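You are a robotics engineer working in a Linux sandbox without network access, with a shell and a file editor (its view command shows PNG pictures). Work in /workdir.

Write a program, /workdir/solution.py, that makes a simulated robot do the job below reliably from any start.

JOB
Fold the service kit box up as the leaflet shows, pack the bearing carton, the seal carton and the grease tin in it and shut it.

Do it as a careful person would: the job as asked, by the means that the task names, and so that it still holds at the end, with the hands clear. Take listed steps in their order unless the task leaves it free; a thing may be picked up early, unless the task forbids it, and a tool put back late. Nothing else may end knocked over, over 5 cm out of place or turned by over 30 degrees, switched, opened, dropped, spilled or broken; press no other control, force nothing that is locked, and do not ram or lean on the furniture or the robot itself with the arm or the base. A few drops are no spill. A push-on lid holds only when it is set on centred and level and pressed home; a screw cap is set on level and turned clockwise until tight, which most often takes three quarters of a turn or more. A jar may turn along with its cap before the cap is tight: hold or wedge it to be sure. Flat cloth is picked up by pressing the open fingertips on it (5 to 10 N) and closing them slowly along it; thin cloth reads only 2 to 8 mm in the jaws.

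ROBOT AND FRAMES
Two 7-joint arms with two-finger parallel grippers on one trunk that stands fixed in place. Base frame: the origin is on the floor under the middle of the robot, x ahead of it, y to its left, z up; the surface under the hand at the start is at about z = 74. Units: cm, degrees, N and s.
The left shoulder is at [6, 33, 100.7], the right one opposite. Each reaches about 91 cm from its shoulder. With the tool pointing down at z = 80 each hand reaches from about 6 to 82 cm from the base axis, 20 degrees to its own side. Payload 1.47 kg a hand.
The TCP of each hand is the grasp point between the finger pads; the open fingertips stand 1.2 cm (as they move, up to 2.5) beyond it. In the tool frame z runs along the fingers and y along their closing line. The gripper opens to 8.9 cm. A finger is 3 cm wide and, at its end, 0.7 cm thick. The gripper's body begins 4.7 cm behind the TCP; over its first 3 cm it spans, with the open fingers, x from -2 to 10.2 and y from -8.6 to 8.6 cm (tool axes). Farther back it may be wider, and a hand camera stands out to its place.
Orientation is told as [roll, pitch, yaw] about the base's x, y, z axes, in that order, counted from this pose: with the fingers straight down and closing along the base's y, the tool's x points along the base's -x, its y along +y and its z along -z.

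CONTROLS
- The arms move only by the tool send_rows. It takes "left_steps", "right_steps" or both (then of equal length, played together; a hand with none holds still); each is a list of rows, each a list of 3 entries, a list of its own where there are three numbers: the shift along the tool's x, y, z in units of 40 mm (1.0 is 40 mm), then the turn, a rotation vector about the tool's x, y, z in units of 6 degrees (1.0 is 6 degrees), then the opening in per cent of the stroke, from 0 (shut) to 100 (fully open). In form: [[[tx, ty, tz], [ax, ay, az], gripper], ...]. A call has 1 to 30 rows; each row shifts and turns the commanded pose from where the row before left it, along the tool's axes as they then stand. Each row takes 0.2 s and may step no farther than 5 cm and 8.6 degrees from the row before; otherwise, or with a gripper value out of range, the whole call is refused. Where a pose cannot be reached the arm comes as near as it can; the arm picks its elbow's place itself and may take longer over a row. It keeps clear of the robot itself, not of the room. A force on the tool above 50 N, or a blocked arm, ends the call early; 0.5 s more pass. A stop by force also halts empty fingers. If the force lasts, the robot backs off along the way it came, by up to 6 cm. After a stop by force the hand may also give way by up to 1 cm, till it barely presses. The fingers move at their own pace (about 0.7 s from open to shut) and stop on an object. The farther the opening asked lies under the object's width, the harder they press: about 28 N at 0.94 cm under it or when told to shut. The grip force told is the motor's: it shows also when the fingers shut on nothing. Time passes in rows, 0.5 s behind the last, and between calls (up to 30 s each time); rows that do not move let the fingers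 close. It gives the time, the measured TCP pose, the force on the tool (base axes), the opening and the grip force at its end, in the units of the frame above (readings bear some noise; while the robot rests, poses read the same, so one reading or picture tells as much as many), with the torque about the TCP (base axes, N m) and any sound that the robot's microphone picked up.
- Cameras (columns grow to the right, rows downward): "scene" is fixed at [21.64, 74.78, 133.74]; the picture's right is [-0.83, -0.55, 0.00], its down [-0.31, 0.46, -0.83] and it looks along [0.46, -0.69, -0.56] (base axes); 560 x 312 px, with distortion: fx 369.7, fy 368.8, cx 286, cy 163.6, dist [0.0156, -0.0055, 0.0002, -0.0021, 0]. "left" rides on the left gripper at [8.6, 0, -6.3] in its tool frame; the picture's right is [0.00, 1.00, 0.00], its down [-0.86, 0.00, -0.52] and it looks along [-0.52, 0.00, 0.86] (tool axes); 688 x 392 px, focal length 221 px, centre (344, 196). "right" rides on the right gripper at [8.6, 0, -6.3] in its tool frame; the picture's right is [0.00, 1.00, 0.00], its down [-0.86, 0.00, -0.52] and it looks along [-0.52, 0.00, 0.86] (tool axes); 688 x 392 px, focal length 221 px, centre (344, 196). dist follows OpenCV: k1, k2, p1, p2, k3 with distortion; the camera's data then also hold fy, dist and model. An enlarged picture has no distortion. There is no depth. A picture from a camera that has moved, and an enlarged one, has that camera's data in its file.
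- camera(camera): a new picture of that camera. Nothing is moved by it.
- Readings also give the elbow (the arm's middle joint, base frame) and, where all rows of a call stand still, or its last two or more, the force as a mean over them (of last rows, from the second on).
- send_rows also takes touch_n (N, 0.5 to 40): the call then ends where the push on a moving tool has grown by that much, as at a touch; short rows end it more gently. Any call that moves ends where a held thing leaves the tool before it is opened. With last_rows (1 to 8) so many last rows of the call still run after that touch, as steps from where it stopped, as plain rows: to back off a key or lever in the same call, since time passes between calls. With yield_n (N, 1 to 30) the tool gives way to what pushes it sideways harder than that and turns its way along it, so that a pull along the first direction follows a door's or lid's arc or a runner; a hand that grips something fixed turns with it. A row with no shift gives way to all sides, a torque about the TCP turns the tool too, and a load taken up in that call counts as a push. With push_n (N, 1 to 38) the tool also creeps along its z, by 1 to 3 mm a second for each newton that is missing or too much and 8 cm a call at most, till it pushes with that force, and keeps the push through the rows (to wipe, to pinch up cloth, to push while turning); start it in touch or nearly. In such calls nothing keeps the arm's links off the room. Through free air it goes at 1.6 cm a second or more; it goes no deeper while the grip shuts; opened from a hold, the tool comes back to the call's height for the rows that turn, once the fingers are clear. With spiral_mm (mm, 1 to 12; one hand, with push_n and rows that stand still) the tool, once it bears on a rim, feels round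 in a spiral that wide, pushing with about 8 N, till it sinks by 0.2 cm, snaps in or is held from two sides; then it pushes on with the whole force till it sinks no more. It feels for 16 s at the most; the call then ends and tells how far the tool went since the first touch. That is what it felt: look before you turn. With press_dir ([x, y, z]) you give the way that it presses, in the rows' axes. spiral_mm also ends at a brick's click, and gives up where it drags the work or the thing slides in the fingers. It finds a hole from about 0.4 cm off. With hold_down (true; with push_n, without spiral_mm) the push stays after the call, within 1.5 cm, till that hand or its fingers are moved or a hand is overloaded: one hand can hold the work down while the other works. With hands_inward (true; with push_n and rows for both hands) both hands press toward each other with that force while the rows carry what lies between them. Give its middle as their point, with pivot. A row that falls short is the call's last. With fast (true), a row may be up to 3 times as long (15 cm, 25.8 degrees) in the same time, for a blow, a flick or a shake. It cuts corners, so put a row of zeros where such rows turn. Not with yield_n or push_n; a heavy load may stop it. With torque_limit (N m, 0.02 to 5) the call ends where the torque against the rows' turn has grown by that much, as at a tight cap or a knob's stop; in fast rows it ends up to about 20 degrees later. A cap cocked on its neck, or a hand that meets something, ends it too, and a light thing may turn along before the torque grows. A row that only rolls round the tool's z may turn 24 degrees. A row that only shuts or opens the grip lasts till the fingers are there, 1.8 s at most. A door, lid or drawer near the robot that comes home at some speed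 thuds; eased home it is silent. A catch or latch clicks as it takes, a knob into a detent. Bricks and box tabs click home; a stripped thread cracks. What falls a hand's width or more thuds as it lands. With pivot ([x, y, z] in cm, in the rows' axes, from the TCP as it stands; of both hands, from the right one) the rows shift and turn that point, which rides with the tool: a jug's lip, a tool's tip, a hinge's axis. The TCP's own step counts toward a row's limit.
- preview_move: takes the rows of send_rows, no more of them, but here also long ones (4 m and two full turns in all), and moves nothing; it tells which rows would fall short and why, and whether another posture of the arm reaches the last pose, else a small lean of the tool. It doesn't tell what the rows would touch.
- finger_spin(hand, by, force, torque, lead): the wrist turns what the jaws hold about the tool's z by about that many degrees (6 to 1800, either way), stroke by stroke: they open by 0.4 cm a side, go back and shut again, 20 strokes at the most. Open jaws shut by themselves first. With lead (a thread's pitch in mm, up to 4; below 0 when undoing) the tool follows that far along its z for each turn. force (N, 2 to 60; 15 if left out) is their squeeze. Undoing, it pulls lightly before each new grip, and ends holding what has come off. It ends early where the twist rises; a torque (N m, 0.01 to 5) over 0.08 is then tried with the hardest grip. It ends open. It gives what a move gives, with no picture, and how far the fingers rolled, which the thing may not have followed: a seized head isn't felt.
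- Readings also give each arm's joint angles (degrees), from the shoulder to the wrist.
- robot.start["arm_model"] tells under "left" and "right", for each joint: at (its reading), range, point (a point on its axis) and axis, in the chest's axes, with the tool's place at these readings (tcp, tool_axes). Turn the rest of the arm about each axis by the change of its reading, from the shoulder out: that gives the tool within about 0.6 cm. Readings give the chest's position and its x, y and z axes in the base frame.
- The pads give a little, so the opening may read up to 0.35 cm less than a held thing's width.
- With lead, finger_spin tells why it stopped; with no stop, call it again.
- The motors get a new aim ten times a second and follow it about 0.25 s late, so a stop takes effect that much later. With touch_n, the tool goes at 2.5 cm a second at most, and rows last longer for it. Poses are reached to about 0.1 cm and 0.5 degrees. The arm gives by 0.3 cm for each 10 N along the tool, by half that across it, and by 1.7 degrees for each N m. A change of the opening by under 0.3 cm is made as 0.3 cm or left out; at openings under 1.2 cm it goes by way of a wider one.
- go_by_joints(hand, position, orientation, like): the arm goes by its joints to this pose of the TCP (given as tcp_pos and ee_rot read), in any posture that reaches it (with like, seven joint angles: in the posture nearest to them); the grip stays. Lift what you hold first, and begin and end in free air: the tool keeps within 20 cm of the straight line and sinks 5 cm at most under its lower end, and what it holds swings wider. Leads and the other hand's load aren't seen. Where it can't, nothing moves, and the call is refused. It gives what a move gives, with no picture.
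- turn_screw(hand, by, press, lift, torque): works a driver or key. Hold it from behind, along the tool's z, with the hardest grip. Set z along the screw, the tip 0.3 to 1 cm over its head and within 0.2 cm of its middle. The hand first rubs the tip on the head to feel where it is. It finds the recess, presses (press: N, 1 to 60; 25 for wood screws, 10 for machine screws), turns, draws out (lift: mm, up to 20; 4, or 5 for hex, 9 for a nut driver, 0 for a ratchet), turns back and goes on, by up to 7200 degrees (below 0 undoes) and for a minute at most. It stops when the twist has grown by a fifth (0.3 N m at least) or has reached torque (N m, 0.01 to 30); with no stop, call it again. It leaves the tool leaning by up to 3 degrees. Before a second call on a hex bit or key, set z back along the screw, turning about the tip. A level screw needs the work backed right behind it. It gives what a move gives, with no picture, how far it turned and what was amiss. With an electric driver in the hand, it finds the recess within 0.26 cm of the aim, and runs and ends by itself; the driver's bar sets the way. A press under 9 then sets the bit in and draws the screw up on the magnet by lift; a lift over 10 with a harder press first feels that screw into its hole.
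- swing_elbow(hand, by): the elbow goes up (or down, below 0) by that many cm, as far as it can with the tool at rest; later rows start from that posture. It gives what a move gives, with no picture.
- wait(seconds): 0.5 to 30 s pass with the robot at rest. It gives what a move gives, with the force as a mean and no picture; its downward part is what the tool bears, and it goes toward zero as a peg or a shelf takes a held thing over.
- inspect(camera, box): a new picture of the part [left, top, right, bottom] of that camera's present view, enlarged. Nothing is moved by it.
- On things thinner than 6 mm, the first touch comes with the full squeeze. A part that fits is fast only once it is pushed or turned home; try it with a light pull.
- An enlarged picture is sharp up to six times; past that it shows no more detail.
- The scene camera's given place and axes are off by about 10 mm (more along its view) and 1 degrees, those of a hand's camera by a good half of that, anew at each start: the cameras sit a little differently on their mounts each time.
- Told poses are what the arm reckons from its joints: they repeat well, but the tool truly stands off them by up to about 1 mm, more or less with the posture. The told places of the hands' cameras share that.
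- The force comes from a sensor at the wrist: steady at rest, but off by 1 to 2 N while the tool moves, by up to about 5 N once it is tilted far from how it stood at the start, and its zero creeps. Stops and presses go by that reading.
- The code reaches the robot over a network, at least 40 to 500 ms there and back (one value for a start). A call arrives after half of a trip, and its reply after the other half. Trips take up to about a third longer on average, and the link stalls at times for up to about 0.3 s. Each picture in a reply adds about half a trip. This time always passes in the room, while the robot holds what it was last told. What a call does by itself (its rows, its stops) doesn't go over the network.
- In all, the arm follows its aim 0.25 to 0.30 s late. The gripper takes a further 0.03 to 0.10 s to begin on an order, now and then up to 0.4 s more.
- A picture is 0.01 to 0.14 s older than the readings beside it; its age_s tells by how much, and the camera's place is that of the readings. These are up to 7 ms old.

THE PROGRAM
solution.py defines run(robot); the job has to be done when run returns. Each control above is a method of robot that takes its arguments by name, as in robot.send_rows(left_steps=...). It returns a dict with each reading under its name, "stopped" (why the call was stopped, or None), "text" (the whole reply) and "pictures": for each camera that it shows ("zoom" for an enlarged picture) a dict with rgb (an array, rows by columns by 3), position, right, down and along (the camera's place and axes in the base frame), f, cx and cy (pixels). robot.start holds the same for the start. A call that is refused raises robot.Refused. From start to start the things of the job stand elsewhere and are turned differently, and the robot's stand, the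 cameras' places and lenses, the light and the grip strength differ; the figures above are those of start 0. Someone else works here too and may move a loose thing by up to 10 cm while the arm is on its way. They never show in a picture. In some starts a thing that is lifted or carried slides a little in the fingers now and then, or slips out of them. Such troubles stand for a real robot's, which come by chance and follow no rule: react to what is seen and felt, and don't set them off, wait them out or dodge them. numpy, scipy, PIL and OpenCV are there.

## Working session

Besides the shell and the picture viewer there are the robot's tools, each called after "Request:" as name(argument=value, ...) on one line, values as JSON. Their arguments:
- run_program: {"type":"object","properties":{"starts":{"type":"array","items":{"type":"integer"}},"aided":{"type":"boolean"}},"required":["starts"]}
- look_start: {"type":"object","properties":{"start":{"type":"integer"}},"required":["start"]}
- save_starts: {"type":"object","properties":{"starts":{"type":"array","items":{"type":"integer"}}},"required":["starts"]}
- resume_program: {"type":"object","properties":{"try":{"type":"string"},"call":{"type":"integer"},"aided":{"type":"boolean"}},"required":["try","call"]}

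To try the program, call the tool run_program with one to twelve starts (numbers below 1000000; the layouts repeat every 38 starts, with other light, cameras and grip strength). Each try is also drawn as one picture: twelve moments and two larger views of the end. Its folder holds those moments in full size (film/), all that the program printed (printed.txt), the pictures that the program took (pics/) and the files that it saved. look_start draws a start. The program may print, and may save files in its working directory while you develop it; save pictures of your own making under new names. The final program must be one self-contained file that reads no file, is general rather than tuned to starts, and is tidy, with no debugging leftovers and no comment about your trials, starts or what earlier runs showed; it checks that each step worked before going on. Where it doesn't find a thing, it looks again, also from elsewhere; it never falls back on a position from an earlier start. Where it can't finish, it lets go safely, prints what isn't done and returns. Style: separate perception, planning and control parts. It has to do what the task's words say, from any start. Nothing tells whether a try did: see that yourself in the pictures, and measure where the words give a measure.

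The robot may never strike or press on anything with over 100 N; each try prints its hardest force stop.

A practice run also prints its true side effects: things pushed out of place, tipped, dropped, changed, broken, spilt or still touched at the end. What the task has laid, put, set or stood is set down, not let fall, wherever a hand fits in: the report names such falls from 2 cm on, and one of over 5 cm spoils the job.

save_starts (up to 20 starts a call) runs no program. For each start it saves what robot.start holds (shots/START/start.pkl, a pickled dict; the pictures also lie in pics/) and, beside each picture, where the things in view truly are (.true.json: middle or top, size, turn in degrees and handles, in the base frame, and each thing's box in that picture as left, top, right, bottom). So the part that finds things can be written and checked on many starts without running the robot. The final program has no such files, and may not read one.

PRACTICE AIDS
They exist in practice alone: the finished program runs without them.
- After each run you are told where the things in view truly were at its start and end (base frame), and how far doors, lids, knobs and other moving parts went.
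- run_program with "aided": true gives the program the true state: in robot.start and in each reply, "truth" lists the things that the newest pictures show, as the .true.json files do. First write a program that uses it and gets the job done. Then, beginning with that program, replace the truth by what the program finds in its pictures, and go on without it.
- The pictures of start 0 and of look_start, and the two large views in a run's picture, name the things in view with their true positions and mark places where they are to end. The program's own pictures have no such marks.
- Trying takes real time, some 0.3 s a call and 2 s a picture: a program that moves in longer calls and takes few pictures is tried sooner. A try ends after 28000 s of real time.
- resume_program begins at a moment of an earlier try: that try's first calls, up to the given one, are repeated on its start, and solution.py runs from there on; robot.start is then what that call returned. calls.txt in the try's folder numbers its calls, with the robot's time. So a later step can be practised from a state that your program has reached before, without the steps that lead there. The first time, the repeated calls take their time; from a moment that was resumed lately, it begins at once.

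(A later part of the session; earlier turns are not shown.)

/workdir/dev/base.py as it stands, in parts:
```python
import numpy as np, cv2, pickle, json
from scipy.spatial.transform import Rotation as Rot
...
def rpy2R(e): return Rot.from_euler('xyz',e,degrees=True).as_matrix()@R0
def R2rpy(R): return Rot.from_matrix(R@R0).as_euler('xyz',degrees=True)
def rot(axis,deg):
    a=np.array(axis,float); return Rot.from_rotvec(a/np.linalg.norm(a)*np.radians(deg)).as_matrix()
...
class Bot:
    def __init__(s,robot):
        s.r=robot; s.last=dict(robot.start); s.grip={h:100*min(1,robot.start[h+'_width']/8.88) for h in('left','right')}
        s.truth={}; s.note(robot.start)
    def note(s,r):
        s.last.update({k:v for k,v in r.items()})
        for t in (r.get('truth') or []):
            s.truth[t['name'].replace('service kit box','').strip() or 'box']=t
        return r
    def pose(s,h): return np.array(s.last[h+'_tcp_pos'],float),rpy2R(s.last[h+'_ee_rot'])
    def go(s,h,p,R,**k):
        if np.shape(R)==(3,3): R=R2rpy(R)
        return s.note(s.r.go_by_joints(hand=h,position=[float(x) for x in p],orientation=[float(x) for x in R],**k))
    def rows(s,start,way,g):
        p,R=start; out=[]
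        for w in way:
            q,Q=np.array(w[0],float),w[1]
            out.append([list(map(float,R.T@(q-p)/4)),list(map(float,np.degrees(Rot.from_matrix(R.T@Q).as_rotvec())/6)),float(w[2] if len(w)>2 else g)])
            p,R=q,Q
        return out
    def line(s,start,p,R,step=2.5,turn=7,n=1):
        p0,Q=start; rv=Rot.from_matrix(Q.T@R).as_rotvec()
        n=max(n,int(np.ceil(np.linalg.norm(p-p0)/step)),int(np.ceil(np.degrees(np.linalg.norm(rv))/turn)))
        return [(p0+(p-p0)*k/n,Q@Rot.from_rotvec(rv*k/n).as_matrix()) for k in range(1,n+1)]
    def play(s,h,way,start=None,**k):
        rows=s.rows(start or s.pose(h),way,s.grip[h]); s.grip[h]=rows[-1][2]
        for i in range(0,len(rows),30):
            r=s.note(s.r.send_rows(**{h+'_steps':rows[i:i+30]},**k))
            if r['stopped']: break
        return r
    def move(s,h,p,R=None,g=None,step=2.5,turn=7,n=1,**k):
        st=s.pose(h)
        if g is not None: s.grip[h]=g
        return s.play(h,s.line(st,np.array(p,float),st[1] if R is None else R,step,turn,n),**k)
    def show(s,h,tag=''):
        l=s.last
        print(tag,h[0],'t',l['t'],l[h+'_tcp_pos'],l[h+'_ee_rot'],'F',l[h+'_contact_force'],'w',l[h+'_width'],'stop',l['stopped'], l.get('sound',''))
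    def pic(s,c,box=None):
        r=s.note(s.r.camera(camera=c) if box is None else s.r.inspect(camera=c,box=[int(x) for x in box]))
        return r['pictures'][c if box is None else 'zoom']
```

View /workdir/v/a.png

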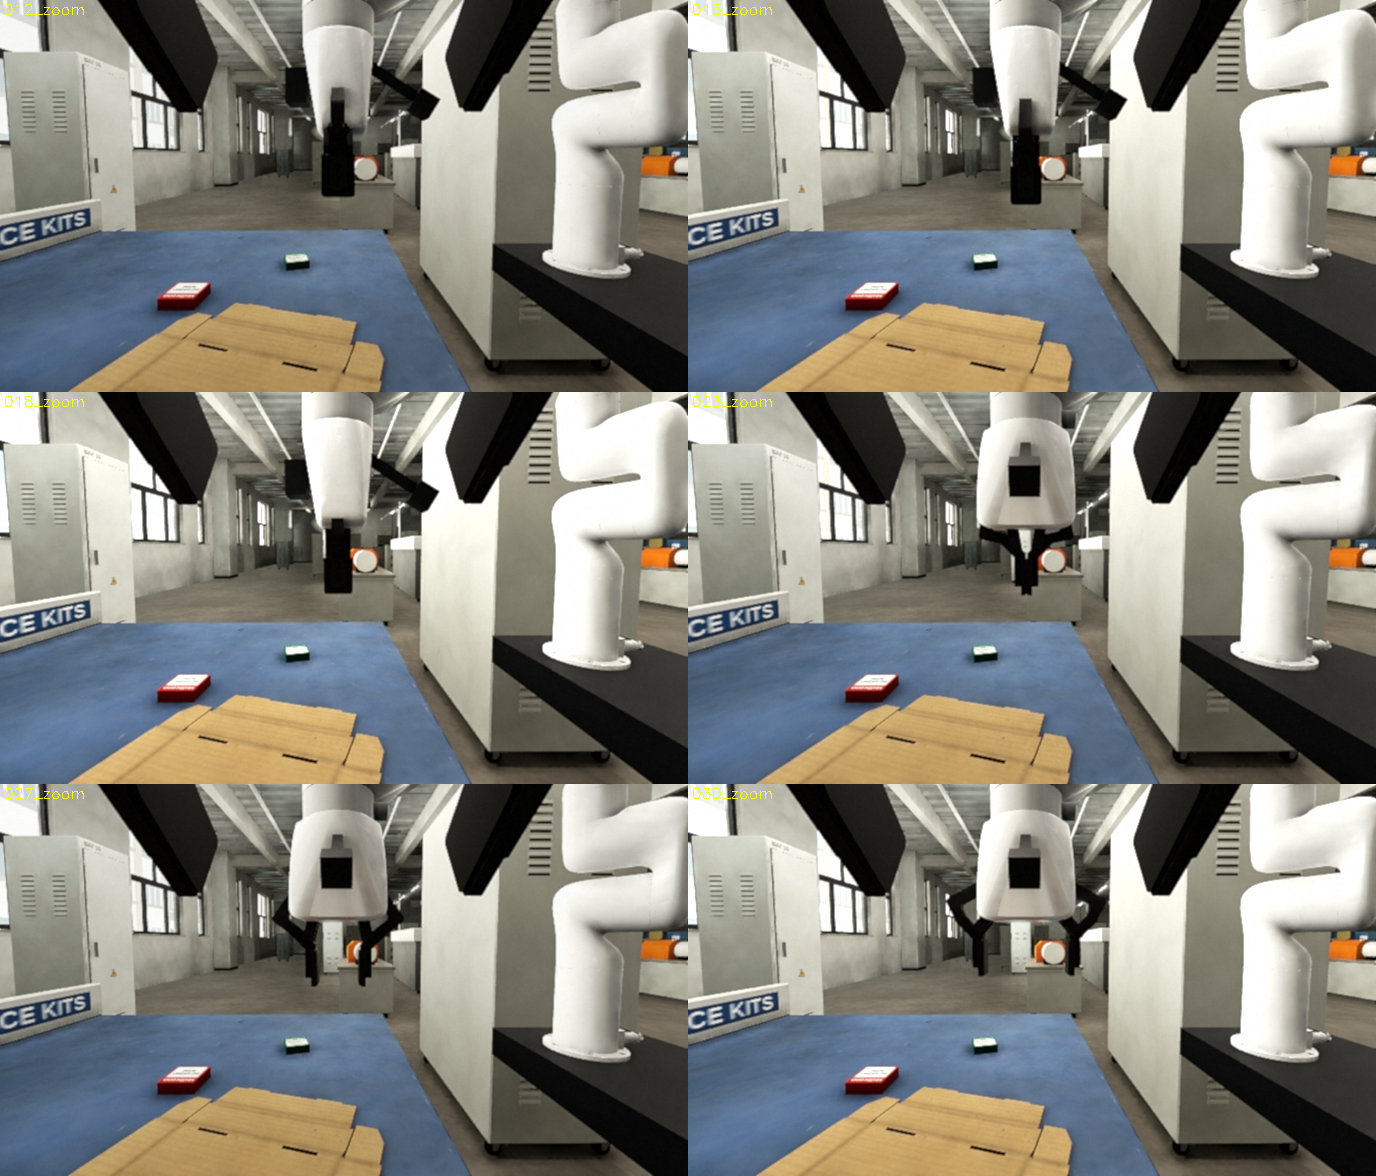

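```bash
cd /workdir; cat > dev/e1.py <<'E'
def run(robot):
    b=Bot(robot)
    b.go('left',[40,40,105],[0,0,0])
    for k,(p,e) in enumerate([([50,-8,92],[0,31,-180]),([54,4,92],[0,31,-180]),([58,16,92],[0,31,-180])]):
        R=rot([0,0,1],e[2])@rpy2R([0,31-20,0])
        try:
            b.go('right',p,R); b.show('right')
        except robot.Refused as x: print(x); continue
        b.pic('right')
        for bx in ([172,0,516,196],[172,98,516,294],[0,50,344,246],[344,50,688,246]):
            b.pic('right',bx)
    b.go('right',[52,-12,98],rot([0,0,1],90)@rpy2R([0,-59,0])); b.show('right')
    b.go('left',[52,6,91],[0,0,0])
    def zoom(pt,w):
        c=b.pic('right'); d=np.array(pt)-c['position']
        x=c['cx']+c['f']*(d@c['right'])/(d@c['along']); y=c['cy']+c['f']*(d@c['down'])/(d@c['along'])
        for ww in w:
            b.pic('right',[x-ww,y-ww*.57,x+ww,y+ww*.57])
    for g in (100,0):
        b.move('left',[52,6,91],g=g,n=6); b.show('left')
        zoom([52,6,91],[57])
    b.go('left',[52,6,91],[0,0,90])
    for g in (0,30,100):
        b.move('left',[52,6,91],g=g,n=6); b.show('left')
        zoom([52,6,91],[57])
    b.go('left',[52,6,91],[0,0,270])
    zoom([52,6,91],[57])
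E
cat dev/base.py dev/e1.py > solution.py
```

```text
(no output)
```

Request:
run_program(starts=[0])

```text
start 0: the program ran to its end; ended at 38 s after 40 calls; force stops 0; side effects: none; picture: runs/007_start0/film.png
truly, at the start (base frame, cm): service kit box middle [62.7, -1.0, 74.1], turned -16.0 degrees; bearing carton middle [73.8, -20.1, 74.8], turned -1.0 degrees; service kit box inside top [62.7, -0.9, 74.3], turned -16.0 degrees; seal carton middle [60.1, -33.5, 74.8], turned -165.0 degrees; grease tin middle [65.6, 46.7, 74.9], turned -20.0 degrees; service kit box inner wall middle [58.6, -14.9, 74.1], turned to 0.0 degrees (shut 90.0, open 0.0); service kit box left front ear middle [49.2, -7.7, 74.1], turned to 0.0 degrees (shut 90.0, open 0.0); service kit box wall top middle [59.2, -12.8, 74.1], turned to 0.0 degrees (shut 90.0, open 0.0); service kit box front wall middle [59.8, -10.7, 74.1], turned to -0.0 degrees (shut 90.0, open 0.0); service kit box left back ear middle [54.9, 11.7, 74.1], turned to 0.0 degrees (shut 90.0, open 0.0); service kit box left lid wing middle [58.6, 20.9, 74.1], turned to 0.0 degrees (shut 90.0, open 0.0); service kit box right front ear middle [70.4, -13.9, 74.1], turned to 0.0 degrees (shut 90.0, open 0.0); service kit box left side middle [52.1, 2.1, 74.1], turned to 0.0 degrees (shut 90.0, open 0.0); service kit box lid middle [68.2, 17.8, 74.1], turned to 0.0 degrees (shut 90.0, open 0.0); service kit box back wall middle [65.5, 8.6, 74.1], turned to -0.0 degrees (shut 90.0, open 0.0); service kit box lid flap middle [70.8, 26.5, 74.1], turned to 0.0 degrees (shut 90.0, open 0.0)
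truly, at the end (base frame, cm): service kit box middle [62.7, -1.0, 74.1], turned -16.0 degrees; bearing carton middle [73.8, -20.1, 74.8], turned -1.0 degrees; service kit box inside top [62.7, -0.9, 74.3], turned -16.0 degrees; seal carton middle [60.1, -33.5, 74.8], turned -165.0 degrees; grease tin middle [65.6, 46.7, 74.9], turned -20.0 degrees; service kit box left side middle [52.1, 2.1, 74.1], turned to 0.0 degrees (shut 90.0, open 0.0); service kit box left back ear middle [54.9, 11.7, 74.1], turned to 0.0 degrees (shut 90.0, open 0.0); service kit box back wall middle [65.5, 8.6, 74.1], turned to -0.0 degrees (shut 90.0, open 0.0); service kit box left front ear middle [49.2, -7.7, 74.1], turned to 0.0 degrees (shut 90.0, open 0.0); service kit box left lid wing middle [58.6, 20.9, 74.1], turned to 0.0 degrees (shut 90.0, open 0.0); service kit box inner wall middle [58.6, -14.9, 74.1], turned to 0.0 degrees (shut 90.0, open 0.0); service kit box wall top middle [59.2, -12.8, 74.1], turned to 0.0 degrees (shut 90.0, open 0.0); service kit box front wall middle [59.8, -10.7, 74.1], turned to -0.0 degrees (shut 90.0, open 0.0); service kit box lid middle [68.2, 17.8, 74.1], turned to 0.0 degrees (shut 90.0, open 0.0); service kit box right side middle [73.3, -4.2, 74.1], turned to 0.0 degrees (shut 90.0, open 0.0); service kit box right back ear middle [76.1, 5.4, 74.1], turned to 0.0 degrees (shut 90.0, open 0.0)
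truly, parts that move: service kit box inner wall turns from 90 (shut) to 0 (open) degrees: 0 at the start, 0 to 0 on the way, 0 at the end; service kit box left front ear turns from 90 (shut) to 0 (open) degrees: 0 at the start, 0 to 0 on the way, 0 at the end; service kit box wall top turns from 90 (shut) to 0 (open) degrees: 0 at the start, 0 to 0 on the way, 0 at the end; service kit box front wall turns from 90 (shut) to 0 (open) degrees: -0 at the start, -0 to -0 on the way, -0 at the end; service kit box left back ear turns from 90 (shut) to 0 (open) degrees: 0 at the start, 0 to 0 on the way, 0 at the end; service kit box left lid wing turns from 90 (shut) to 0 (open) degrees: 0 at the start, 0 to 0 on the way, 0 at the end; service kit box right front ear turns from 90 (shut) to 0 (open) degrees: 0 at the start, 0 to 0 on the way, 0 at the end; service kit box left side turns from 90 (shut) to 0 (open) degrees: 0 at the start, 0 to 0 on the way, 0 at the end
 r t 6.7 [49.99, -8.01, 91.96] [0.1, 11.0, -179.9] F [0.2, 0.0, -0.1] w 8.88 stop None 
 r t 9.4 [54.01, 3.97, 91.98] [0.0, 11.1, -179.8] F [0.0, 0.1, 0.0] w 8.88 stop None 
 r t 12.4 [57.94, 15.97, 91.98] [0.0, 11.1, -179.8] F [0.0, 0.1, 0.0] w 8.88 stop None 
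 r t 16.0 [52.05, -11.88, 97.98] [0.0, -59.0, 90.1] F [0.1, 0.0, -0.1] w 8.88 stop None 
 l t 20.7 [51.98, 5.99, 90.99] [0.1, -0.1, -0.1] F [0.1, 0.3, 0.1] w 8.88 stop None 
 l t 23.4 [51.98, 6.0, 91.08] [0.1, -0.1, -0.1] F [0.0, 0.3, 0.0] w 0.0 stop None 
 l t 27.9 [51.96, 5.99, 91.05] [0.1, 0.0, 89.8] F [0.0, 0.4, 0.1] w 0.0 stop None 
 l t 30.6 [52.02, 6.09, 90.91] [0.1, 0.0, 89.8] F [0.1, 0.3, 0.1] w 2.68 stop None 
 l t 33.4 [51.99, 5.94, 91.03] [0.1, 0.0, 89.8] F [0.2, 0.4, -0.1] w 8.84 stop None
```

```bash
cd /workdir; ls runs/007_start0/pics/*zoom.png | tail -6; cat > tools/plane.py <<'E'
import json,cv2,numpy as np
def loadpic(f):
    c=json.load(open(f[:-4]+'.json')); c={k:(np.array(v) if isinstance(v,list) else v) for k,v in c.items()}
    c['rgb']=cv2.imread(f)[:,:,::-1].copy(); return c
def proj(c,P):
    d=P-c['position']; z=d@c['along']
    return np.stack([c['cx']+c['f']*(d@c['right'])/z,c['cy']+c['f']*(d@c['down'])/z],-1)
def ortho(c,o,ex,ey,xr,yr,s):
    xs=np.arange(xr[0],xr[1],1/s);ys=np.arange(yr[1],yr[0],-1/s)
    P=np.array(o)+xs[None,:,None]*np.array(ex)+ys[:,None,None]*np.array(ey)
    uv=(proj(c,P)-0.5).astype(np.float32)
    return cv2.remap(c['rgb'],uv[...,0],uv[...,1],cv2.INTER_CUBIC)
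def grid(im,xr,yr,s,step=1,col=(0,255,0)):
    ov=im.copy()
    for x in np.arange(np.ceil(xr[0]),xr[1],step):
        X=int(round((x-xr[0])*s)); cv2.line(ov,(X,0),(X,im.shape[0]),col,1)
    for y in np.arange(np.ceil(yr[0]),yr[1],step):
        Y=int(round((yr[1]-y)*s)); cv2.line(ov,(0,Y),(im.shape[1],Y),col,1)
    im=cv2.addWeighted(ov,.3,im,.7,0)
    for x in np.arange(np.ceil(xr[0]),xr[1],step): cv2.putText(im,'%g'%x,(int((x-xr[0])*s)-4,10),0,.33,(255,0,0),1)
    for y in np.arange(np.ceil(yr[0]),yr[1],step): cv2.putText(im,'%g'%y,(0,int((yr[1]-y)*s)+4),0,.33,(255,0,0),1)
    return im
E
python3 - <<'E'
import sys,glob; sys.path.insert(0,'tools')
from plane import *
fs=sorted(glob.glob('runs/007_start0/pics/*zoom.png'))[-6:]
out=[]
for f in fs:
    c=loadpic(f)
    c['rgb']=(255*(c['rgb']/255.)**.5).astype(np.uint8)
    im=ortho(c,[52,6,91],[1,0,0],[0,0,1],(-6,6),(-3.5,7),45)
    out.append(grid(im,(-6,6),(-3.5,7),45))
cv2.imwrite('v/a.png',np.vstack([np.hstack(out[:3]),np.hstack(out[3:])])[:,:,::-1])
E
```

```text
runs/007_start0/pics/027_zoom.png
runs/007_start0/pics/030_zoom.png
runs/007_start0/pics/035_zoom.png
runs/007_start0/pics/038_zoom.png
runs/007_start0/pics/042_zoom.png
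runs/007_start0/pics/045_zoom.png
```

View /workdir/v/a.png

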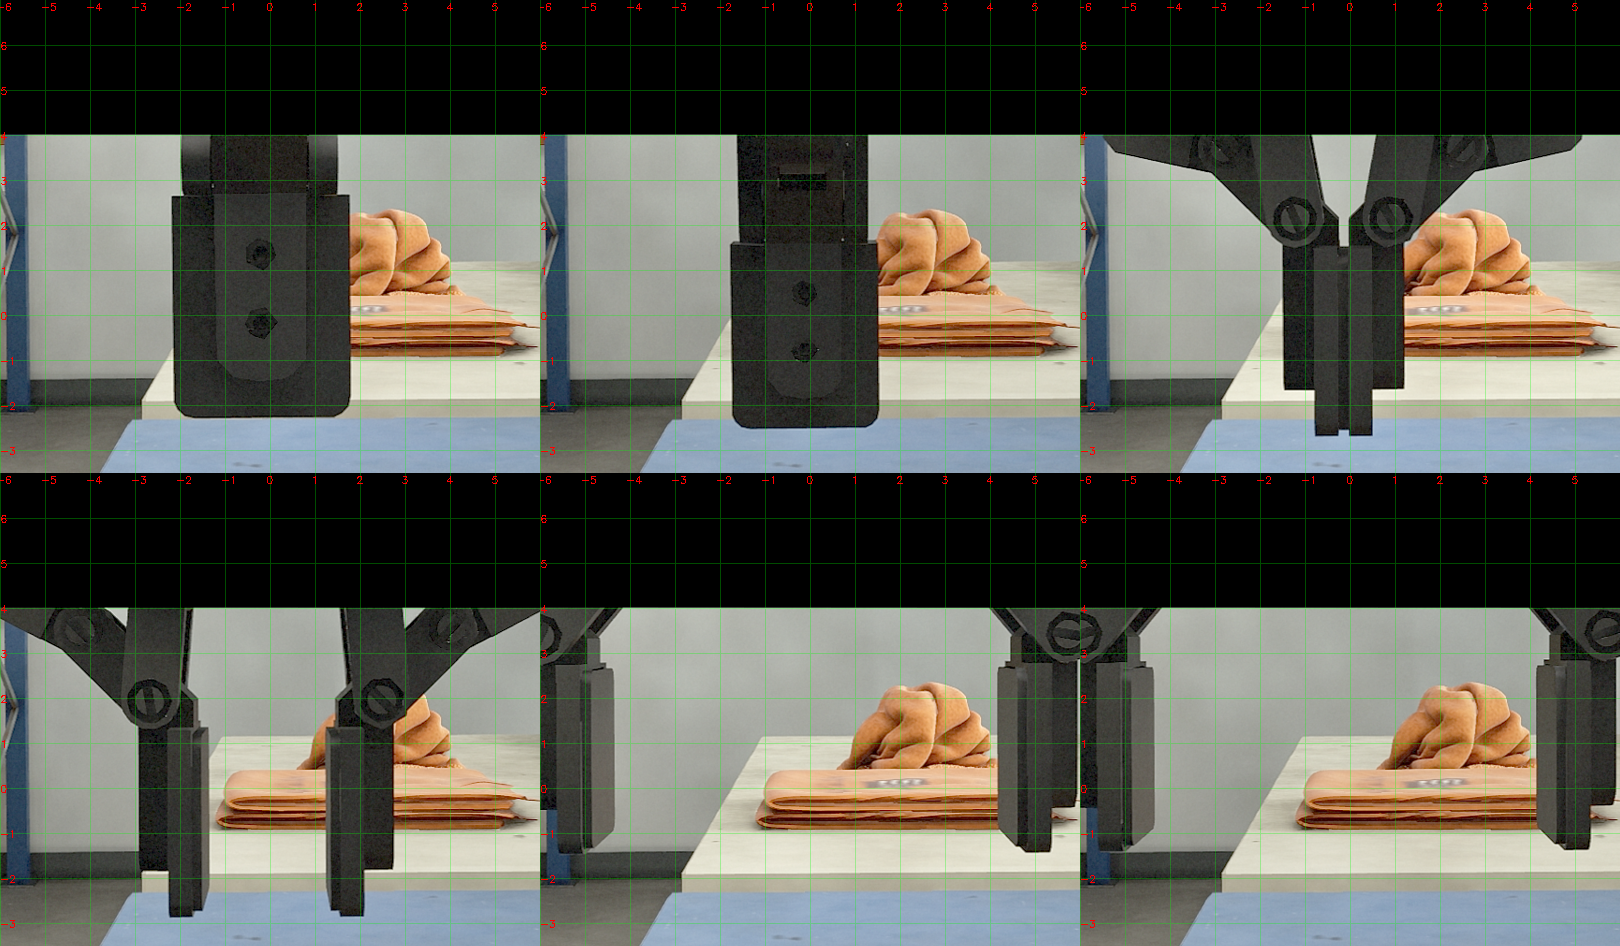

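```bash
cd /workdir; ls runs/007_start0/pics/*.png | head -20; python3 - <<'E'
import sys,glob; sys.path.insert(0,'tools')
from plane import *
x,y,a=json.load(open('tools/poses.json'))['0']; a=np.radians(a)
ex=[np.cos(a),np.sin(a),0];ey=[-np.sin(a),np.cos(a),0]
fs=sorted(glob.glob('runs/007_start0/pics/*_right.png'))[1:4]
out=[]
for f in fs:
    c=loadpic(f)
    im=ortho(c,[x,y,74.3],ex,ey,(-15,15),(-19,32),18)
    out.append(grid(im,(-15,15),(-19,32),18,2))
cv2.imwrite('v/a.png',np.hstack(out)[:,:,::-1])
E
```

```text
runs/007_start0/pics/000_left.png
runs/007_start0/pics/000_right.png
runs/007_start0/pics/000_scene.png
runs/007_start0/pics/004_right.png
runs/007_start0/pics/005_zoom.png
runs/007_start0/pics/006_zoom.png
runs/007_start0/pics/007_zoom.png
runs/007_start0/pics/008_zoom.png
runs/007_start0/pics/010_right.png
runs/007_start0/pics/011_zoom.png
runs/007_start0/pics/012_zoom.png
runs/007_start0/pics/013_zoom.png
runs/007_start0/pics/014_zoom.png
runs/007_start0/pics/017_right.png
runs/007_start0/pics/018_zoom.png
runs/007_start0/pics/019_zoom.png
runs/007_start0/pics/020_zoom.png
runs/007_start0/pics/021_zoom.png
runs/007_start0/pics/026_right.png
runs/007_start0/pics/027_zoom.png
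```

View /workdir/v/a.png

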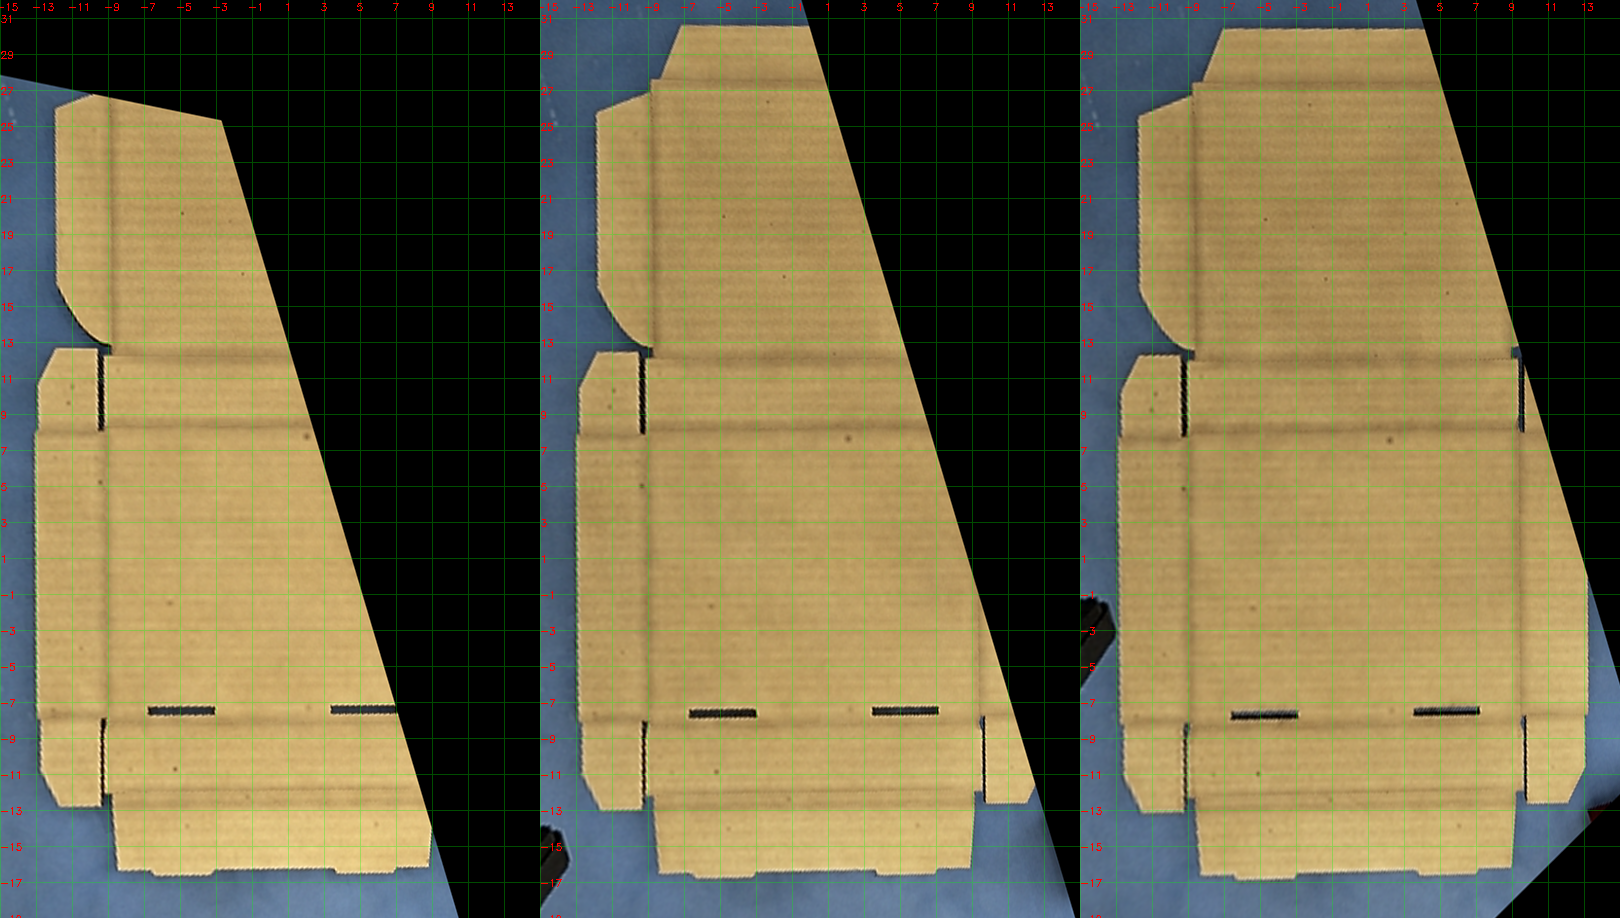

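```bash
cd /workdir; cat >> dev/base.py <<'E'
def unit(v): v=np.array(v,float); return v/np.linalg.norm(v)
def frame(z,x):
    z=unit(z); x=unit(np.array(x,float)-z*(z@np.array(x,float))); return np.column_stack([x,np.cross(z,x),z])
def tiplen(w):
    y=3.546-(8.88-w)/2; return 1.2+np.sqrt(5.5**2-y*y)-4.204
class Box:
    def __init__(s,x,y,yaw): s.o=np.array([x,y,74.0]); s.R=rot([0,0,1],yaw); s.yaw=yaw
    def P(s,*p): return s.o+s.R@np.array(p if len(p)==3 else p[0],float)
    def D(s,*p): return s.R@np.array(p if len(p)==3 else p[0],float)
    def inv(s,p): return s.R.T@(np.array(p)-s.o)
def truebox(b):
    T=b.truth; c=np.array(T['box']['centre'][:2]); a=T['box']['yaw']
    ref={'back wall':(0,8.15),'front wall':(0,-8.15),'left side':(-9.15,0),'right side':(9.15,0)}
    A=[(0,0)];B=[c]
    for n,p in ref.items():
        if n in b.fresh: A.append(p);B.append(T[n]['pivot'][:2])
    if 'lid' in b.fresh and abs(T['back wall']['now'])<3: A.append((0,11.96));B.append(T['lid']['pivot'][:2])
    if 'lid flap' in b.fresh and abs(T['back wall']['now'])<3 and abs(T['lid']['now'])<3: A.append((0,27.26));B.append(T['lid flap']['pivot'][:2])
    A=np.array(A,float);B=np.array(B,float)
    if len(A)>2:
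        A0=A-A.mean(0);B0=B-B.mean(0)
        a=np.degrees(np.arctan2((A0[:,0]*B0[:,1]-A0[:,1]*B0[:,0]).sum(),(A0*B0).sum()))
    c=B.mean(0)-rot([0,0,1],a)[:2,:2]@A.mean(0)
    return Box(c[0],c[1],a)
SH={'left side':'LS','right side':'RS','left front ear':'LFE','right front ear':'RFE','left back ear':'LBE','right back ear':'RBE','front wall':'FW','wall top':'WT','inner wall':'IW','back wall':'BW','lid':'LID','left lid wing':'LW','right lid wing':'RW','lid flap':'FL'}
def angles(b,tag='',cams=('scene',)):
    b.fresh=set()
    for c in cams:
        b.pic(c); b.fresh|={t['name'].replace('service kit box','').strip() or 'box' for t in b.last.get('truth') or []}
    T=b.truth
    print(tag,' '.join(f"{v}={T[k]['now']:.0f}" for k,v in SH.items() if k in b.fresh and abs(T[k]['now'])>0.6),'| box',T['box']['centre'],T['box']['yaw'],'tilt',T['box']['tilt'])
E
cat > dev/e2.py <<'E'
def run(robot):
    b=Bot(robot); B=Box(62.72,-1.04,-16.3)
    angles(b,'start',('scene','left'))
    B=truebox(b); print(B.o,B.yaw)
    RL=B.R@frame([0,-0.3,-1],[0,1,0])
    b.go('left',B.P(3,5,12),RL); r=b.move('left',B.P(3,5,0.3+1.0)-RL[:,2]*2.42,g=0,n=6); b.show('left')
    print(r['pictures'].keys(), len(r['truth']))
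    b.move('left',B.P(3,5,-0.5)-RL[:,2]*2.42,step=0.3,touch_n=4); b.show('left','touch')
    r=b.note(robot.send_rows(left_steps=[[[0,0,0],[0,0,0],0]]*4,push_n=15,hold_down=True)); b.show('left','hold'); print(r['text'])
    w=4.0; g=w/8.88*100
    RR=B.R@frame([np.sin(np.radians(8)),0,-np.cos(np.radians(8))],[0,-1,0])
    sy=np.sign(RR[:,1]@B.D(-1,0,0))
    off=np.array([0,sy*w/2,tiplen(w)])
    def at(u,z,R=RR): return B.P(u,-3,z)-R@off
    b.go('right',at(-14,10),RR); b.move('right',at(-13.8,1.0),g=g,n=6); b.show('right')
    b.move('right',at(-13.8,-0.5),step=0.15,touch_n=3); b.show('right','table')
    p,R=b.pose('right'); tip=B.inv(p+R@off); print('tip',tip)
    b.move('right',at(-13.8,tip[2]+0.05)); b.show('right')
    p,R=b.pose('right'); tip=B.inv(p+R@off); print('tip',tip)
    b.move('right',at(-12.5,tip[2]),step=0.1,touch_n=3); b.show('right','edge')
    p,R=b.pose('right'); tip=B.inv(p+R@off); print('tip',tip)
    angles(b,'edge',('right',))
    rad=-9.15-tip[0]; z0=tip[2]
    a0=0
    for a1 in (10,20,40,60):
        way=[(at(-9.15-rad*np.cos(a),z0+rad*np.sin(a)),RR) for a in np.radians(np.arange(a0+2.5,a1+.1,2.5))]
        b.play('right',way); b.show('right',a1); a0=a1
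        angles(b,a1,('right',))
    b.move('right',at(-14,3)); angles(b,'released',('right','left','scene')); b.show('left')
E
cat dev/base.py dev/e2.py > solution.py
```

```text
(no output)
```

Request:
run_program(starts=[0], aided=true)

```text
start 0: the program ran to its end; ended at 34 s after 24 calls; force stops 0; side effects: kit box is still touched; picture: runs/008_start0/film.png
truly, at the start (base frame, cm): service kit box middle [62.7, -1.0, 74.1], turned -16.0 degrees; bearing carton middle [73.8, -20.1, 74.8], turned -1.0 degrees; service kit box inside top [62.7, -0.9, 74.3], turned -16.0 degrees; seal carton middle [60.1, -33.5, 74.8], turned -165.0 degrees; grease tin middle [65.6, 46.7, 74.9], turned -20.0 degrees; service kit box inner wall middle [58.6, -14.9, 74.1], turned to 0.0 degrees (shut 90.0, open 0.0); service kit box left front ear middle [49.2, -7.7, 74.1], turned to 0.0 degrees (shut 90.0, open 0.0); service kit box wall top middle [59.2, -12.8, 74.1], turned to 0.0 degrees (shut 90.0, open 0.0); service kit box front wall middle [59.8, -10.7, 74.1], turned to -0.0 degrees (shut 90.0, open 0.0); service kit box left back ear middle [54.9, 11.7, 74.1], turned to 0.0 degrees (shut 90.0, open 0.0); service kit box left lid wing middle [58.6, 20.9, 74.1], turned to 0.0 degrees (shut 90.0, open 0.0); service kit box right front ear middle [70.4, -13.9, 74.1], turned to 0.0 degrees (shut 90.0, open 0.0); service kit box left side middle [52.1, 2.1, 74.1], turned to 0.0 degrees (shut 90.0, open 0.0); service kit box lid middle [68.2, 17.8, 74.1], turned to 0.0 degrees (shut 90.0, open 0.0); service kit box back wall middle [65.5, 8.6, 74.1], turned to -0.0 degrees (shut 90.0, open 0.0); service kit box lid flap middle [70.8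, 26.5, 74.1], turned to 0.0 degrees (shut 90.0, open 0.0)
truly, at the end (base frame, cm): service kit box middle [63.0, -1.3, 74.1], turned -16.0 degrees; bearing carton middle [73.8, -20.1, 74.8], turned -1.0 degrees; service kit box inside top [63.0, -1.2, 74.3], turned -16.0 degrees; seal carton middle [60.1, -33.5, 74.8], turned -165.0 degrees; grease tin middle [65.6, 46.7, 74.9], turned -20.0 degrees; service kit box back wall middle [65.9, 8.3, 74.2], turned to 0.0 degrees (shut 90.0, open 0.0); service kit box left side middle [52.4, 1.8, 74.2], turned to 0.0 degrees (shut 90.0, open 0.0); service kit box left front ear middle [49.5, -8.0, 74.2], turned to -0.0 degrees (shut 90.0, open 0.0); service kit box right back ear middle [76.4, 5.1, 74.2], turned to 0.0 degrees (shut 90.0, open 0.0); service kit box right side middle [73.6, -4.5, 74.2], turned to 0.0 degrees (shut 90.0, open 0.0); service kit box left back ear middle [55.3, 11.4, 74.2], turned to 0.0 degrees (shut 90.0, open 0.0); service kit box lid middle [68.6, 17.5, 74.2], turned to -0.0 degrees (shut 90.0, open 0.0); service kit box front wall middle [60.1, -11.0, 74.2], turned to -0.0 degrees (shut 90.0, open 0.0); service kit box right lid wing middle [78.4, 14.8, 74.2], turned to 0.0 degrees (shut 90.0, open 0.0); service kit box wall top middle [59.5, -13.2, 74.2], turned to -0.0 degrees (shut 90.0, open 0.0); service kit box right front ear middle [70.7, -14.2, 74.2], turned to 0.0 degrees (shut 90.0, open 0.0)
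truly, parts that move: service kit box inner wall turns from 90 (shut) to 0 (open) degrees: 0 at the start, 0 to 0 on the way, -0 at the end; service kit box left front ear turns from 90 (shut) to 0 (open) degrees: 0 at the start, 0 to 0 on the way, -0 at the end; service kit box wall top turns from 90 (shut) to 0 (open) degrees: 0 at the start, 0 to 0 on the way, -0 at the end; service kit box front wall turns from 90 (shut) to 0 (open) degrees: -0 at the start, -0 to -0 on the way, -0 at the end; service kit box left back ear turns from 90 (shut) to 0 (open) degrees: 0 at the start, 0 to 0 on the way, 0 at the end; service kit box left lid wing turns from 90 (shut) to 0 (open) degrees: 0 at the start, 0 to 0 on the way, 0 at the end; service kit box right front ear turns from 90 (shut) to 0 (open) degrees: 0 at the start, 0 to 0 on the way, 0 at the end; service kit box left side turns from 90 (shut) to 0 (open) degrees: 0 at the start, 0 to 0 on the way, 0 at the end
] [0.0, -16.6, -106.5] F [0.1, 0.0, 0.7] w 0.0 stop stopped in row 4 (left hand): the force on the tool changed by as much as was asked; the commanded pose now lies on the row's line, as far along as the tool got 
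hold l t 10.2 [67.43, 3.45, 77.08] [0.4, -16.3, -106.5] F [-4.1, 4.0, 14.3] w 0.0 stop None 
t: 10.2
left_tcp_pos: [67.43, 3.45, 77.08]
left_ee_rot: [0.4, -16.3, -106.5]
left_contact_force: [-4.1, 4.0, 14.3]
left_mean force: [-3.04, 3.24, 10.79]
left_still pressing with: 15
left_ft_torque: [0.19, 0.11, 0.04]
left_width: 0.0
left_grasp_force: 21.8
left_joint angles: [32.5, 56.5, -18.8, 67.6, 37.1, 60.9, 76.2]
left_elbow: [29.8, 19.81, 112.7]
right_tcp_pos: [48.11, -21.46, 97.33]
right_ee_rot: [0.0, -0.1, 0.0]
right_contact_force: [0.2, 0.0, 0.2]
right_mean force: [0.27, 0.02, 0.07]
right_ft_torque: [0.0, 0.02, -0.01]
right_width: 8.88
right_grasp_force: 0.0
right_joint angles: [80.4, -13.8, -60.9, 122.7, -13.3, 64.7, -153.9]
right_elbow: [9.81, -38.21, 129.81]
left joints allow a turn about the tool's z of: [280.0, -100.0]
chest position: [-0.03, 0.02, 100.7]
chest axes: [[1.0, 0.0, 0.0004], [0.0, 1.0, -0.0001], [-0.0004, 0.0001, 1.0]]
 r t 17.9 [50.26, -0.5, 77.57] [-7.9, 0.0, 73.7] F [0.4, 0.5, 0.6] w 4.0 stop None 
table r t 20.3 [50.19, -0.46, 76.72] [-7.9, 0.0, 73.7] F [0.1, 0.1, 0.1] w 4.0 stop stopped in row 9 (right hand): the force on the tool changed by as much as was asked; the commanded pose now lies on the row's line, as far along as the tool got 
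tip [-13.80023314  -3.01588382   0.08408381]
 r t 21.1 [50.19, -0.46, 76.73] [-7.9, 0.0, 73.7] F [0.1, 0.0, 0.2] w 4.0 stop None 
tip [-13.80023314  -3.01588382   0.09408381]
edge r t 24.3 [51.41, -0.79, 76.84] [-7.9, 0.0, 73.7] F [-0.4, 0.2, 0.1] w 4.0 stop None 
tip [-12.53673471  -2.98635922   0.20408381]
edge  | box [63.0, -1.3, 74.1] -16.0 tilt 0
10 r t 25.9 [51.5, -0.83, 77.36] [-7.9, 0.0, 73.2] F [-0.1, 0.1, 0.1] w 4.0 stop None 
10  | box [63.0, -1.3, 74.1] -16.0 tilt 0
20 r t 27.4 [51.57, -0.86, 78.04] [-7.9, 0.0, 73.7] F [0.0, 0.0, 0.0] w 4.0 stop None 
20  | box [63.0, -1.3, 74.1] -16.0 tilt 0
40 r t 29.8 [52.2, -1.04, 79.04] [-7.9, 0.0, 73.7] F [0.3, 0.2, -0.2] w 4.0 stop None 
40  | box [63.0, -1.3, 74.1] -16.0 tilt 0
60 r t 32.1 [53.0, -1.36, 79.82] [-8.4, -0.1, 73.4] F [0.3, 0.1, 0.3] w 4.0 stop None 
60  | box [63.0, -1.3, 74.1] -16.0 tilt 0
released  | box [63.0, -1.3, 74.1] -16.0 tilt 0
 l t 33.4 [67.5, 3.32, 77.06] [0.8, -16.4, -106.6] F [-0.7, 2.7, 14.2] w 0.0 stop None
```

```bash
cd /workdir; python3 - <<'E'
s=open('dev/base.py').read()
s=s.replace("""        s.truth={}; s.note(robot.start)
""","""        s.truth={}; s.note(robot.start); s.cmd={h:s.pose(h) for h in('left','right')}
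""")
s=s.replace("""        if np.shape(R)==(3,3): R=R2rpy(R)
        return s.note(s.r.go_by_joints(hand=h,position=[float(x) for x in p],orientation=[float(x) for x in R],**k))
""","""        if np.shape(R)==(3,3): R=R2rpy(R)
        r=s.note(s.r.go_by_joints(hand=h,position=[float(x) for x in p],orientation=[float(x) for x in R],**k))
        s.cmd[h]=(np.array(p,float),rpy2R(R)) if not r['stopped'] else s.pose(h)
        return r
""")
a=s.index("    def play("); b=s.index("    def show(")
s=s[:a]+'''    def play(s,h,way,**k):
        for i in range(0,len(way),30):
            part=way[i:i+30]; rows=s.rows(s.cmd[h],part,s.grip[h])
            r=s.note(s.r.send_rows(**{h+'_steps':rows},**k))
            m=re.search(r'in row (\\d+)',r['stopped'] or '')
            if m:
                j=min(int(m.group(1)),len(part))-1; s.grip[h]=rows[j][2]
                a=s.cmd[h] if j==0 else part[j-1]; e=part[j]; d=np.array(e[0])-a[0]; p,R=s.pose(h)
                if "row's line" in r['stopped'] and d@d>1e-8:
                    f=(p-a[0])@d/(d@d); s.cmd[h]=(a[0]+d*f,a[1]@Rot.from_rotvec(Rot.from_matrix(a[1].T@e[1]).as_rotvec()*np.clip(f,0,1)).as_matrix())
                else: s.cmd[h]=(p,R)
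                break
            s.grip[h]=rows[-1][2]; s.cmd[h]=(np.array(part[-1][0],float),part[-1][1])
            if r['stopped']: s.cmd[h]=s.pose(h); break
        return r
    def move(s,h,p,R=None,g=None,step=2.5,turn=7,n=1,**k):
        st=s.cmd[h]
        if g is not None: s.grip[h]=g
        return s.play(h,s.line(st,np.array(p,float),st[1] if R is None else R,step,turn,n),**k)
'''+s[b:]
s=s.replace("import numpy as np, cv2, pickle, json","import numpy as np, cv2, pickle, json, re")
s=s.replace("""print(tag,h[0],'t',l['t'],l[h+'_tcp_pos'],l[h+'_ee_rot'],'F',l[h+'_contact_force'],'w',l[h+'_width'],'stop',l['stopped'], l.get('sound',''))""",
"""e=np.array(l[h+'_tcp_pos'])-s.cmd[h][0]
        snd=[x for x in l['text'].split('\\n') if re.search('sound|click|hear',x)]
        print(tag,h[0],'t',l['t'],'err',e.round(2),'F',l[h+'_contact_force'],'w',l[h+'_width'],(l['stopped'] or '')[:75],*snd)""")
open('dev/base.py','w').write(s)
E
cat > dev/e2.py <<'E'
def run(robot):
    b=Bot(robot)
    angles(b,'start',('scene','left'))
    B=truebox(b); print(B.o,B.yaw)
    RL=B.R@frame([0,-0.2,-1],[0,1,0])
    b.go('left',B.P(3,5,12),RL); r=b.move('left',B.P(3,5,0.3+1.0)-RL[:,2]*2.42,g=0,n=6); b.show('left')
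    print(r['pictures'].keys(), len(r['truth']))
    b.move('left',B.P(3,5,-0.5)-RL[:,2]*2.42,step=0.3,touch_n=4); b.show('left','touch')
    b.move('left',b.cmd['left'][0]-[0,0,0.5],n=3); b.show('left','hold')
    w=4.0; g=w/8.88*100
    RR=B.R@frame([np.sin(np.radians(8)),0,-np.cos(np.radians(8))],[0,-1,0])
    sy=np.sign(RR[:,1]@B.D(-1,0,0))
    off=np.array([0,sy*w/2,tiplen(w)])
    def at(u,z,R=RR): return B.P(u,-3,z)-R@off
    def tipnow():
        p,R=b.pose('right'); t=B.inv(p+R@off); print('   tip',t.round(2)); return t
    b.go('right',at(-14,10),RR); b.move('right',at(-13.8,1.0),g=g,n=6); b.show('right')
    b.move('right',at(-13.8,-0.5),step=0.15,touch_n=3); b.show('right','table'); tipnow()
    z0=B.inv(b.cmd['right'][0]+RR@off)[2]-0.03
    b.move('right',at(-13.8,z0)); b.show('right'); tipnow()
    b.move('right',at(-12.0,z0),step=0.1,touch_n=4); b.show('right','edge'); tip=tipnow()
    angles(b,'edge',('right',))
    rad=-9.15-B.inv(b.cmd['right'][0]+RR@off)[0]-0.05
    a0=0
    for a1 in (5,10,20,40,60):
        way=[(at(-9.15-rad*np.cos(a),z0+rad*np.sin(a)),RR) for a in np.radians(np.arange(a0+2.5,a1+.1,2.5))]
        b.play('right',way); b.show('right',a1); a0=a1; tipnow()
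        angles(b,a1,('right',))
    b.move('right',at(-14,3)); angles(b,'released',('right','left','scene')); b.show('left')
E
cat dev/base.py dev/e2.py > solution.py
```

```text
(no output)
```

Request:
run_program(starts=[0], aided=true)

```text
start 0: the program ran to its end; ended at 35 s after 26 calls; force stops 0; side effects: kit box is still touched; picture: runs/009_start0/film.png
truly, at the start (base frame, cm): service kit box middle [62.7, -1.0, 74.1], turned -16.0 degrees; bearing carton middle [73.8, -20.1, 74.8], turned -1.0 degrees; service kit box inside top [62.7, -0.9, 74.3], turned -16.0 degrees; seal carton middle [60.1, -33.5, 74.8], turned -165.0 degrees; grease tin middle [65.6, 46.7, 74.9], turned -20.0 degrees; service kit box inner wall middle [58.6, -14.9, 74.1], turned to 0.0 degrees (shut 90.0, open 0.0); service kit box left front ear middle [49.2, -7.7, 74.1], turned to 0.0 degrees (shut 90.0, open 0.0); service kit box wall top middle [59.2, -12.8, 74.1], turned to 0.0 degrees (shut 90.0, open 0.0); service kit box front wall middle [59.8, -10.7, 74.1], turned to -0.0 degrees (shut 90.0, open 0.0); service kit box left back ear middle [54.9, 11.7, 74.1], turned to 0.0 degrees (shut 90.0, open 0.0); service kit box left lid wing middle [58.6, 20.9, 74.1], turned to 0.0 degrees (shut 90.0, open 0.0); service kit box right front ear middle [70.4, -13.9, 74.1], turned to 0.0 degrees (shut 90.0, open 0.0); service kit box left side middle [52.1, 2.1, 74.1], turned to 0.0 degrees (shut 90.0, open 0.0); service kit box lid middle [68.2, 17.8, 74.1], turned to 0.0 degrees (shut 90.0, open 0.0); service kit box back wall middle [65.5, 8.6, 74.1], turned to -0.0 degrees (shut 90.0, open 0.0); service kit box lid flap middle [70.8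, 26.5, 74.1], turned to 0.0 degrees (shut 90.0, open 0.0)
truly, at the end (base frame, cm): service kit box middle [63.5, -1.1, 74.1], turned -15.0 degrees; bearing carton middle [73.8, -20.1, 74.8], turned -1.0 degrees; service kit box inside top [63.5, -1.0, 74.3], turned -15.0 degrees; seal carton middle [60.1, -33.5, 74.8], turned -165.0 degrees; grease tin middle [65.6, 46.7, 74.9], turned -20.0 degrees; service kit box back wall middle [66.2, 8.6, 74.1], turned to -0.0 degrees (shut 90.0, open 0.0); service kit box left side middle [52.8, 1.8, 74.2], turned to 0.0 degrees (shut 90.0, open 0.0); service kit box left front ear middle [50.2, -8.0, 74.2], turned to 0.0 degrees (shut 90.0, open 0.0); service kit box right back ear middle [76.8, 5.6, 74.2], turned to 0.0 degrees (shut 90.0, open 0.0); service kit box right side middle [74.2, -4.0, 74.2], turned to 0.0 degrees (shut 90.0, open 0.0); service kit box left back ear middle [55.5, 11.4, 74.2], turned to 0.0 degrees (shut 90.0, open 0.0); service kit box lid middle [68.7, 17.8, 74.1], turned to 0.0 degrees (shut 90.0, open 0.0); service kit box front wall middle [60.8, -10.8, 74.2], turned to 0.0 degrees (shut 90.0, open 0.0); service kit box right lid wing middle [78.5, 15.4, 74.2], turned to 0.0 degrees (shut 90.0, open 0.0); service kit box wall top middle [60.3, -13.0, 74.2], turned to -0.0 degrees (shut 90.0, open 0.0); service kit box right front ear middle [71.5, -13.8, 74.2], turned to 0.0 degrees (shut 90.0, open 0.0)
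truly, parts that move: service kit box inner wall turns from 90 (shut) to 0 (open) degrees: 0 at the start, 0 to 0 on the way, -0 at the end; service kit box left front ear turns from 90 (shut) to 0 (open) degrees: 0 at the start, 0 to 0 on the way, 0 at the end; service kit box wall top turns from 90 (shut) to 0 (open) degrees: 0 at the start, 0 to 0 on the way, -0 at the end; service kit box front wall turns from 90 (shut) to 0 (open) degrees: -0 at the start, -0 to -0 on the way, 0 at the end; service kit box left back ear turns from 90 (shut) to 0 (open) degrees: 0 at the start, 0 to 0 on the way, 0 at the end; service kit box left lid wing turns from 90 (shut) to 0 (open) degrees: 0 at the start, 0 to 0 on the way, 0 at the end; service kit box right front ear turns from 90 (shut) to 0 (open) degrees: 0 at the start, 0 to 0 on the way, 0 at the end; service kit box left side turns from 90 (shut) to 0 (open) degrees: 0 at the start, 0 to 0 on the way, 0 at the end
start  | box [62.7, -1.0, 74.1] -16.0 tilt 0
[62.69200879 -1.01745029 74.        ] -16.474441886680534
 l t 7.4 err [-0.   -0.01 -0.01] F [0.1, 0.0, 0.1] w 0.0 
dict_keys([]) 16
touch l t 8.8 err [ 0.03 -0.04  0.  ] F [0.2, 0.2, 0.8] w 0.0 stopped in row 4 (left hand): the force on the tool changed by as much as w
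hold l t 10.0 err [ 0.09 -0.02  0.47] F [-2.6, 1.1, 7.2] w 0.0 
 r t 17.8 err [ 0.   -0.02  0.02] F [0.3, -0.1, 0.1] w 4.0 
table r t 20.0 err [ 0.01 -0.02  0.  ] F [0.1, 0.1, 0.3] w 4.0 stopped in row 8 (right hand): the force on the tool changed by as much as 
   tip [-13.79  -3.02   0.1 ]
 r t 20.8 err [-0.01 -0.01  0.04] F [0.1, 0.0, 0.2] w 4.0 
   tip [-13.81  -3.01   0.11]
edge r t 25.2 err [-0.08  0.07  0.03] F [-0.9, -0.3, 0.4] w 4.0 
   tip [-12.11  -2.96   0.1 ]
edge  | box [63.5, -1.1, 74.1] -15.0 tilt 0
5 r t 26.4 err [-0.09 -0.01  0.02] F [0.1, 0.0, -0.1] w 4.0 
   tip [-12.03  -3.04   0.33]
5  | box [63.5, -1.1, 74.1] -15.0 tilt 0
10 r t 27.5 err [-0.04  0.04 -0.02] F [0.1, 0.1, 0.1] w 4.0 
   tip [-11.96  -2.98   0.54]
10  | box [63.5, -1.1, 74.1] -15.0 tilt 0
20 r t 29.0 err [-0.02  0.01  0.02] F [0.2, 0.1, 0.0] w 4.0 
   tip [-11.81  -3.     1.05]
20  | box [63.5, -1.1, 74.1] -15.0 tilt 0
40 r t 31.4 err [-0.08  0.02 -0.01] F [-0.1, 0.1, 0.2] w 4.0 
   tip [-11.38  -3.     1.86]
40  | box [63.5, -1.1, 74.1] -15.0 tilt 0
60 r t 33.7 err [-0.08  0.01  0.1 ] F [0.1, -0.1, 0.2] w 4.0 
   tip [-10.63  -3.01   2.59]
60  | box [63.5, -1.1, 74.1] -15.0 tilt 0
released  | box [63.5, -1.1, 74.1] -15.0 tilt 0
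 l t 34.8 err [ 0.14 -0.03  0.5 ] F [0.3, 0.3, 0.6] w 0.0
```

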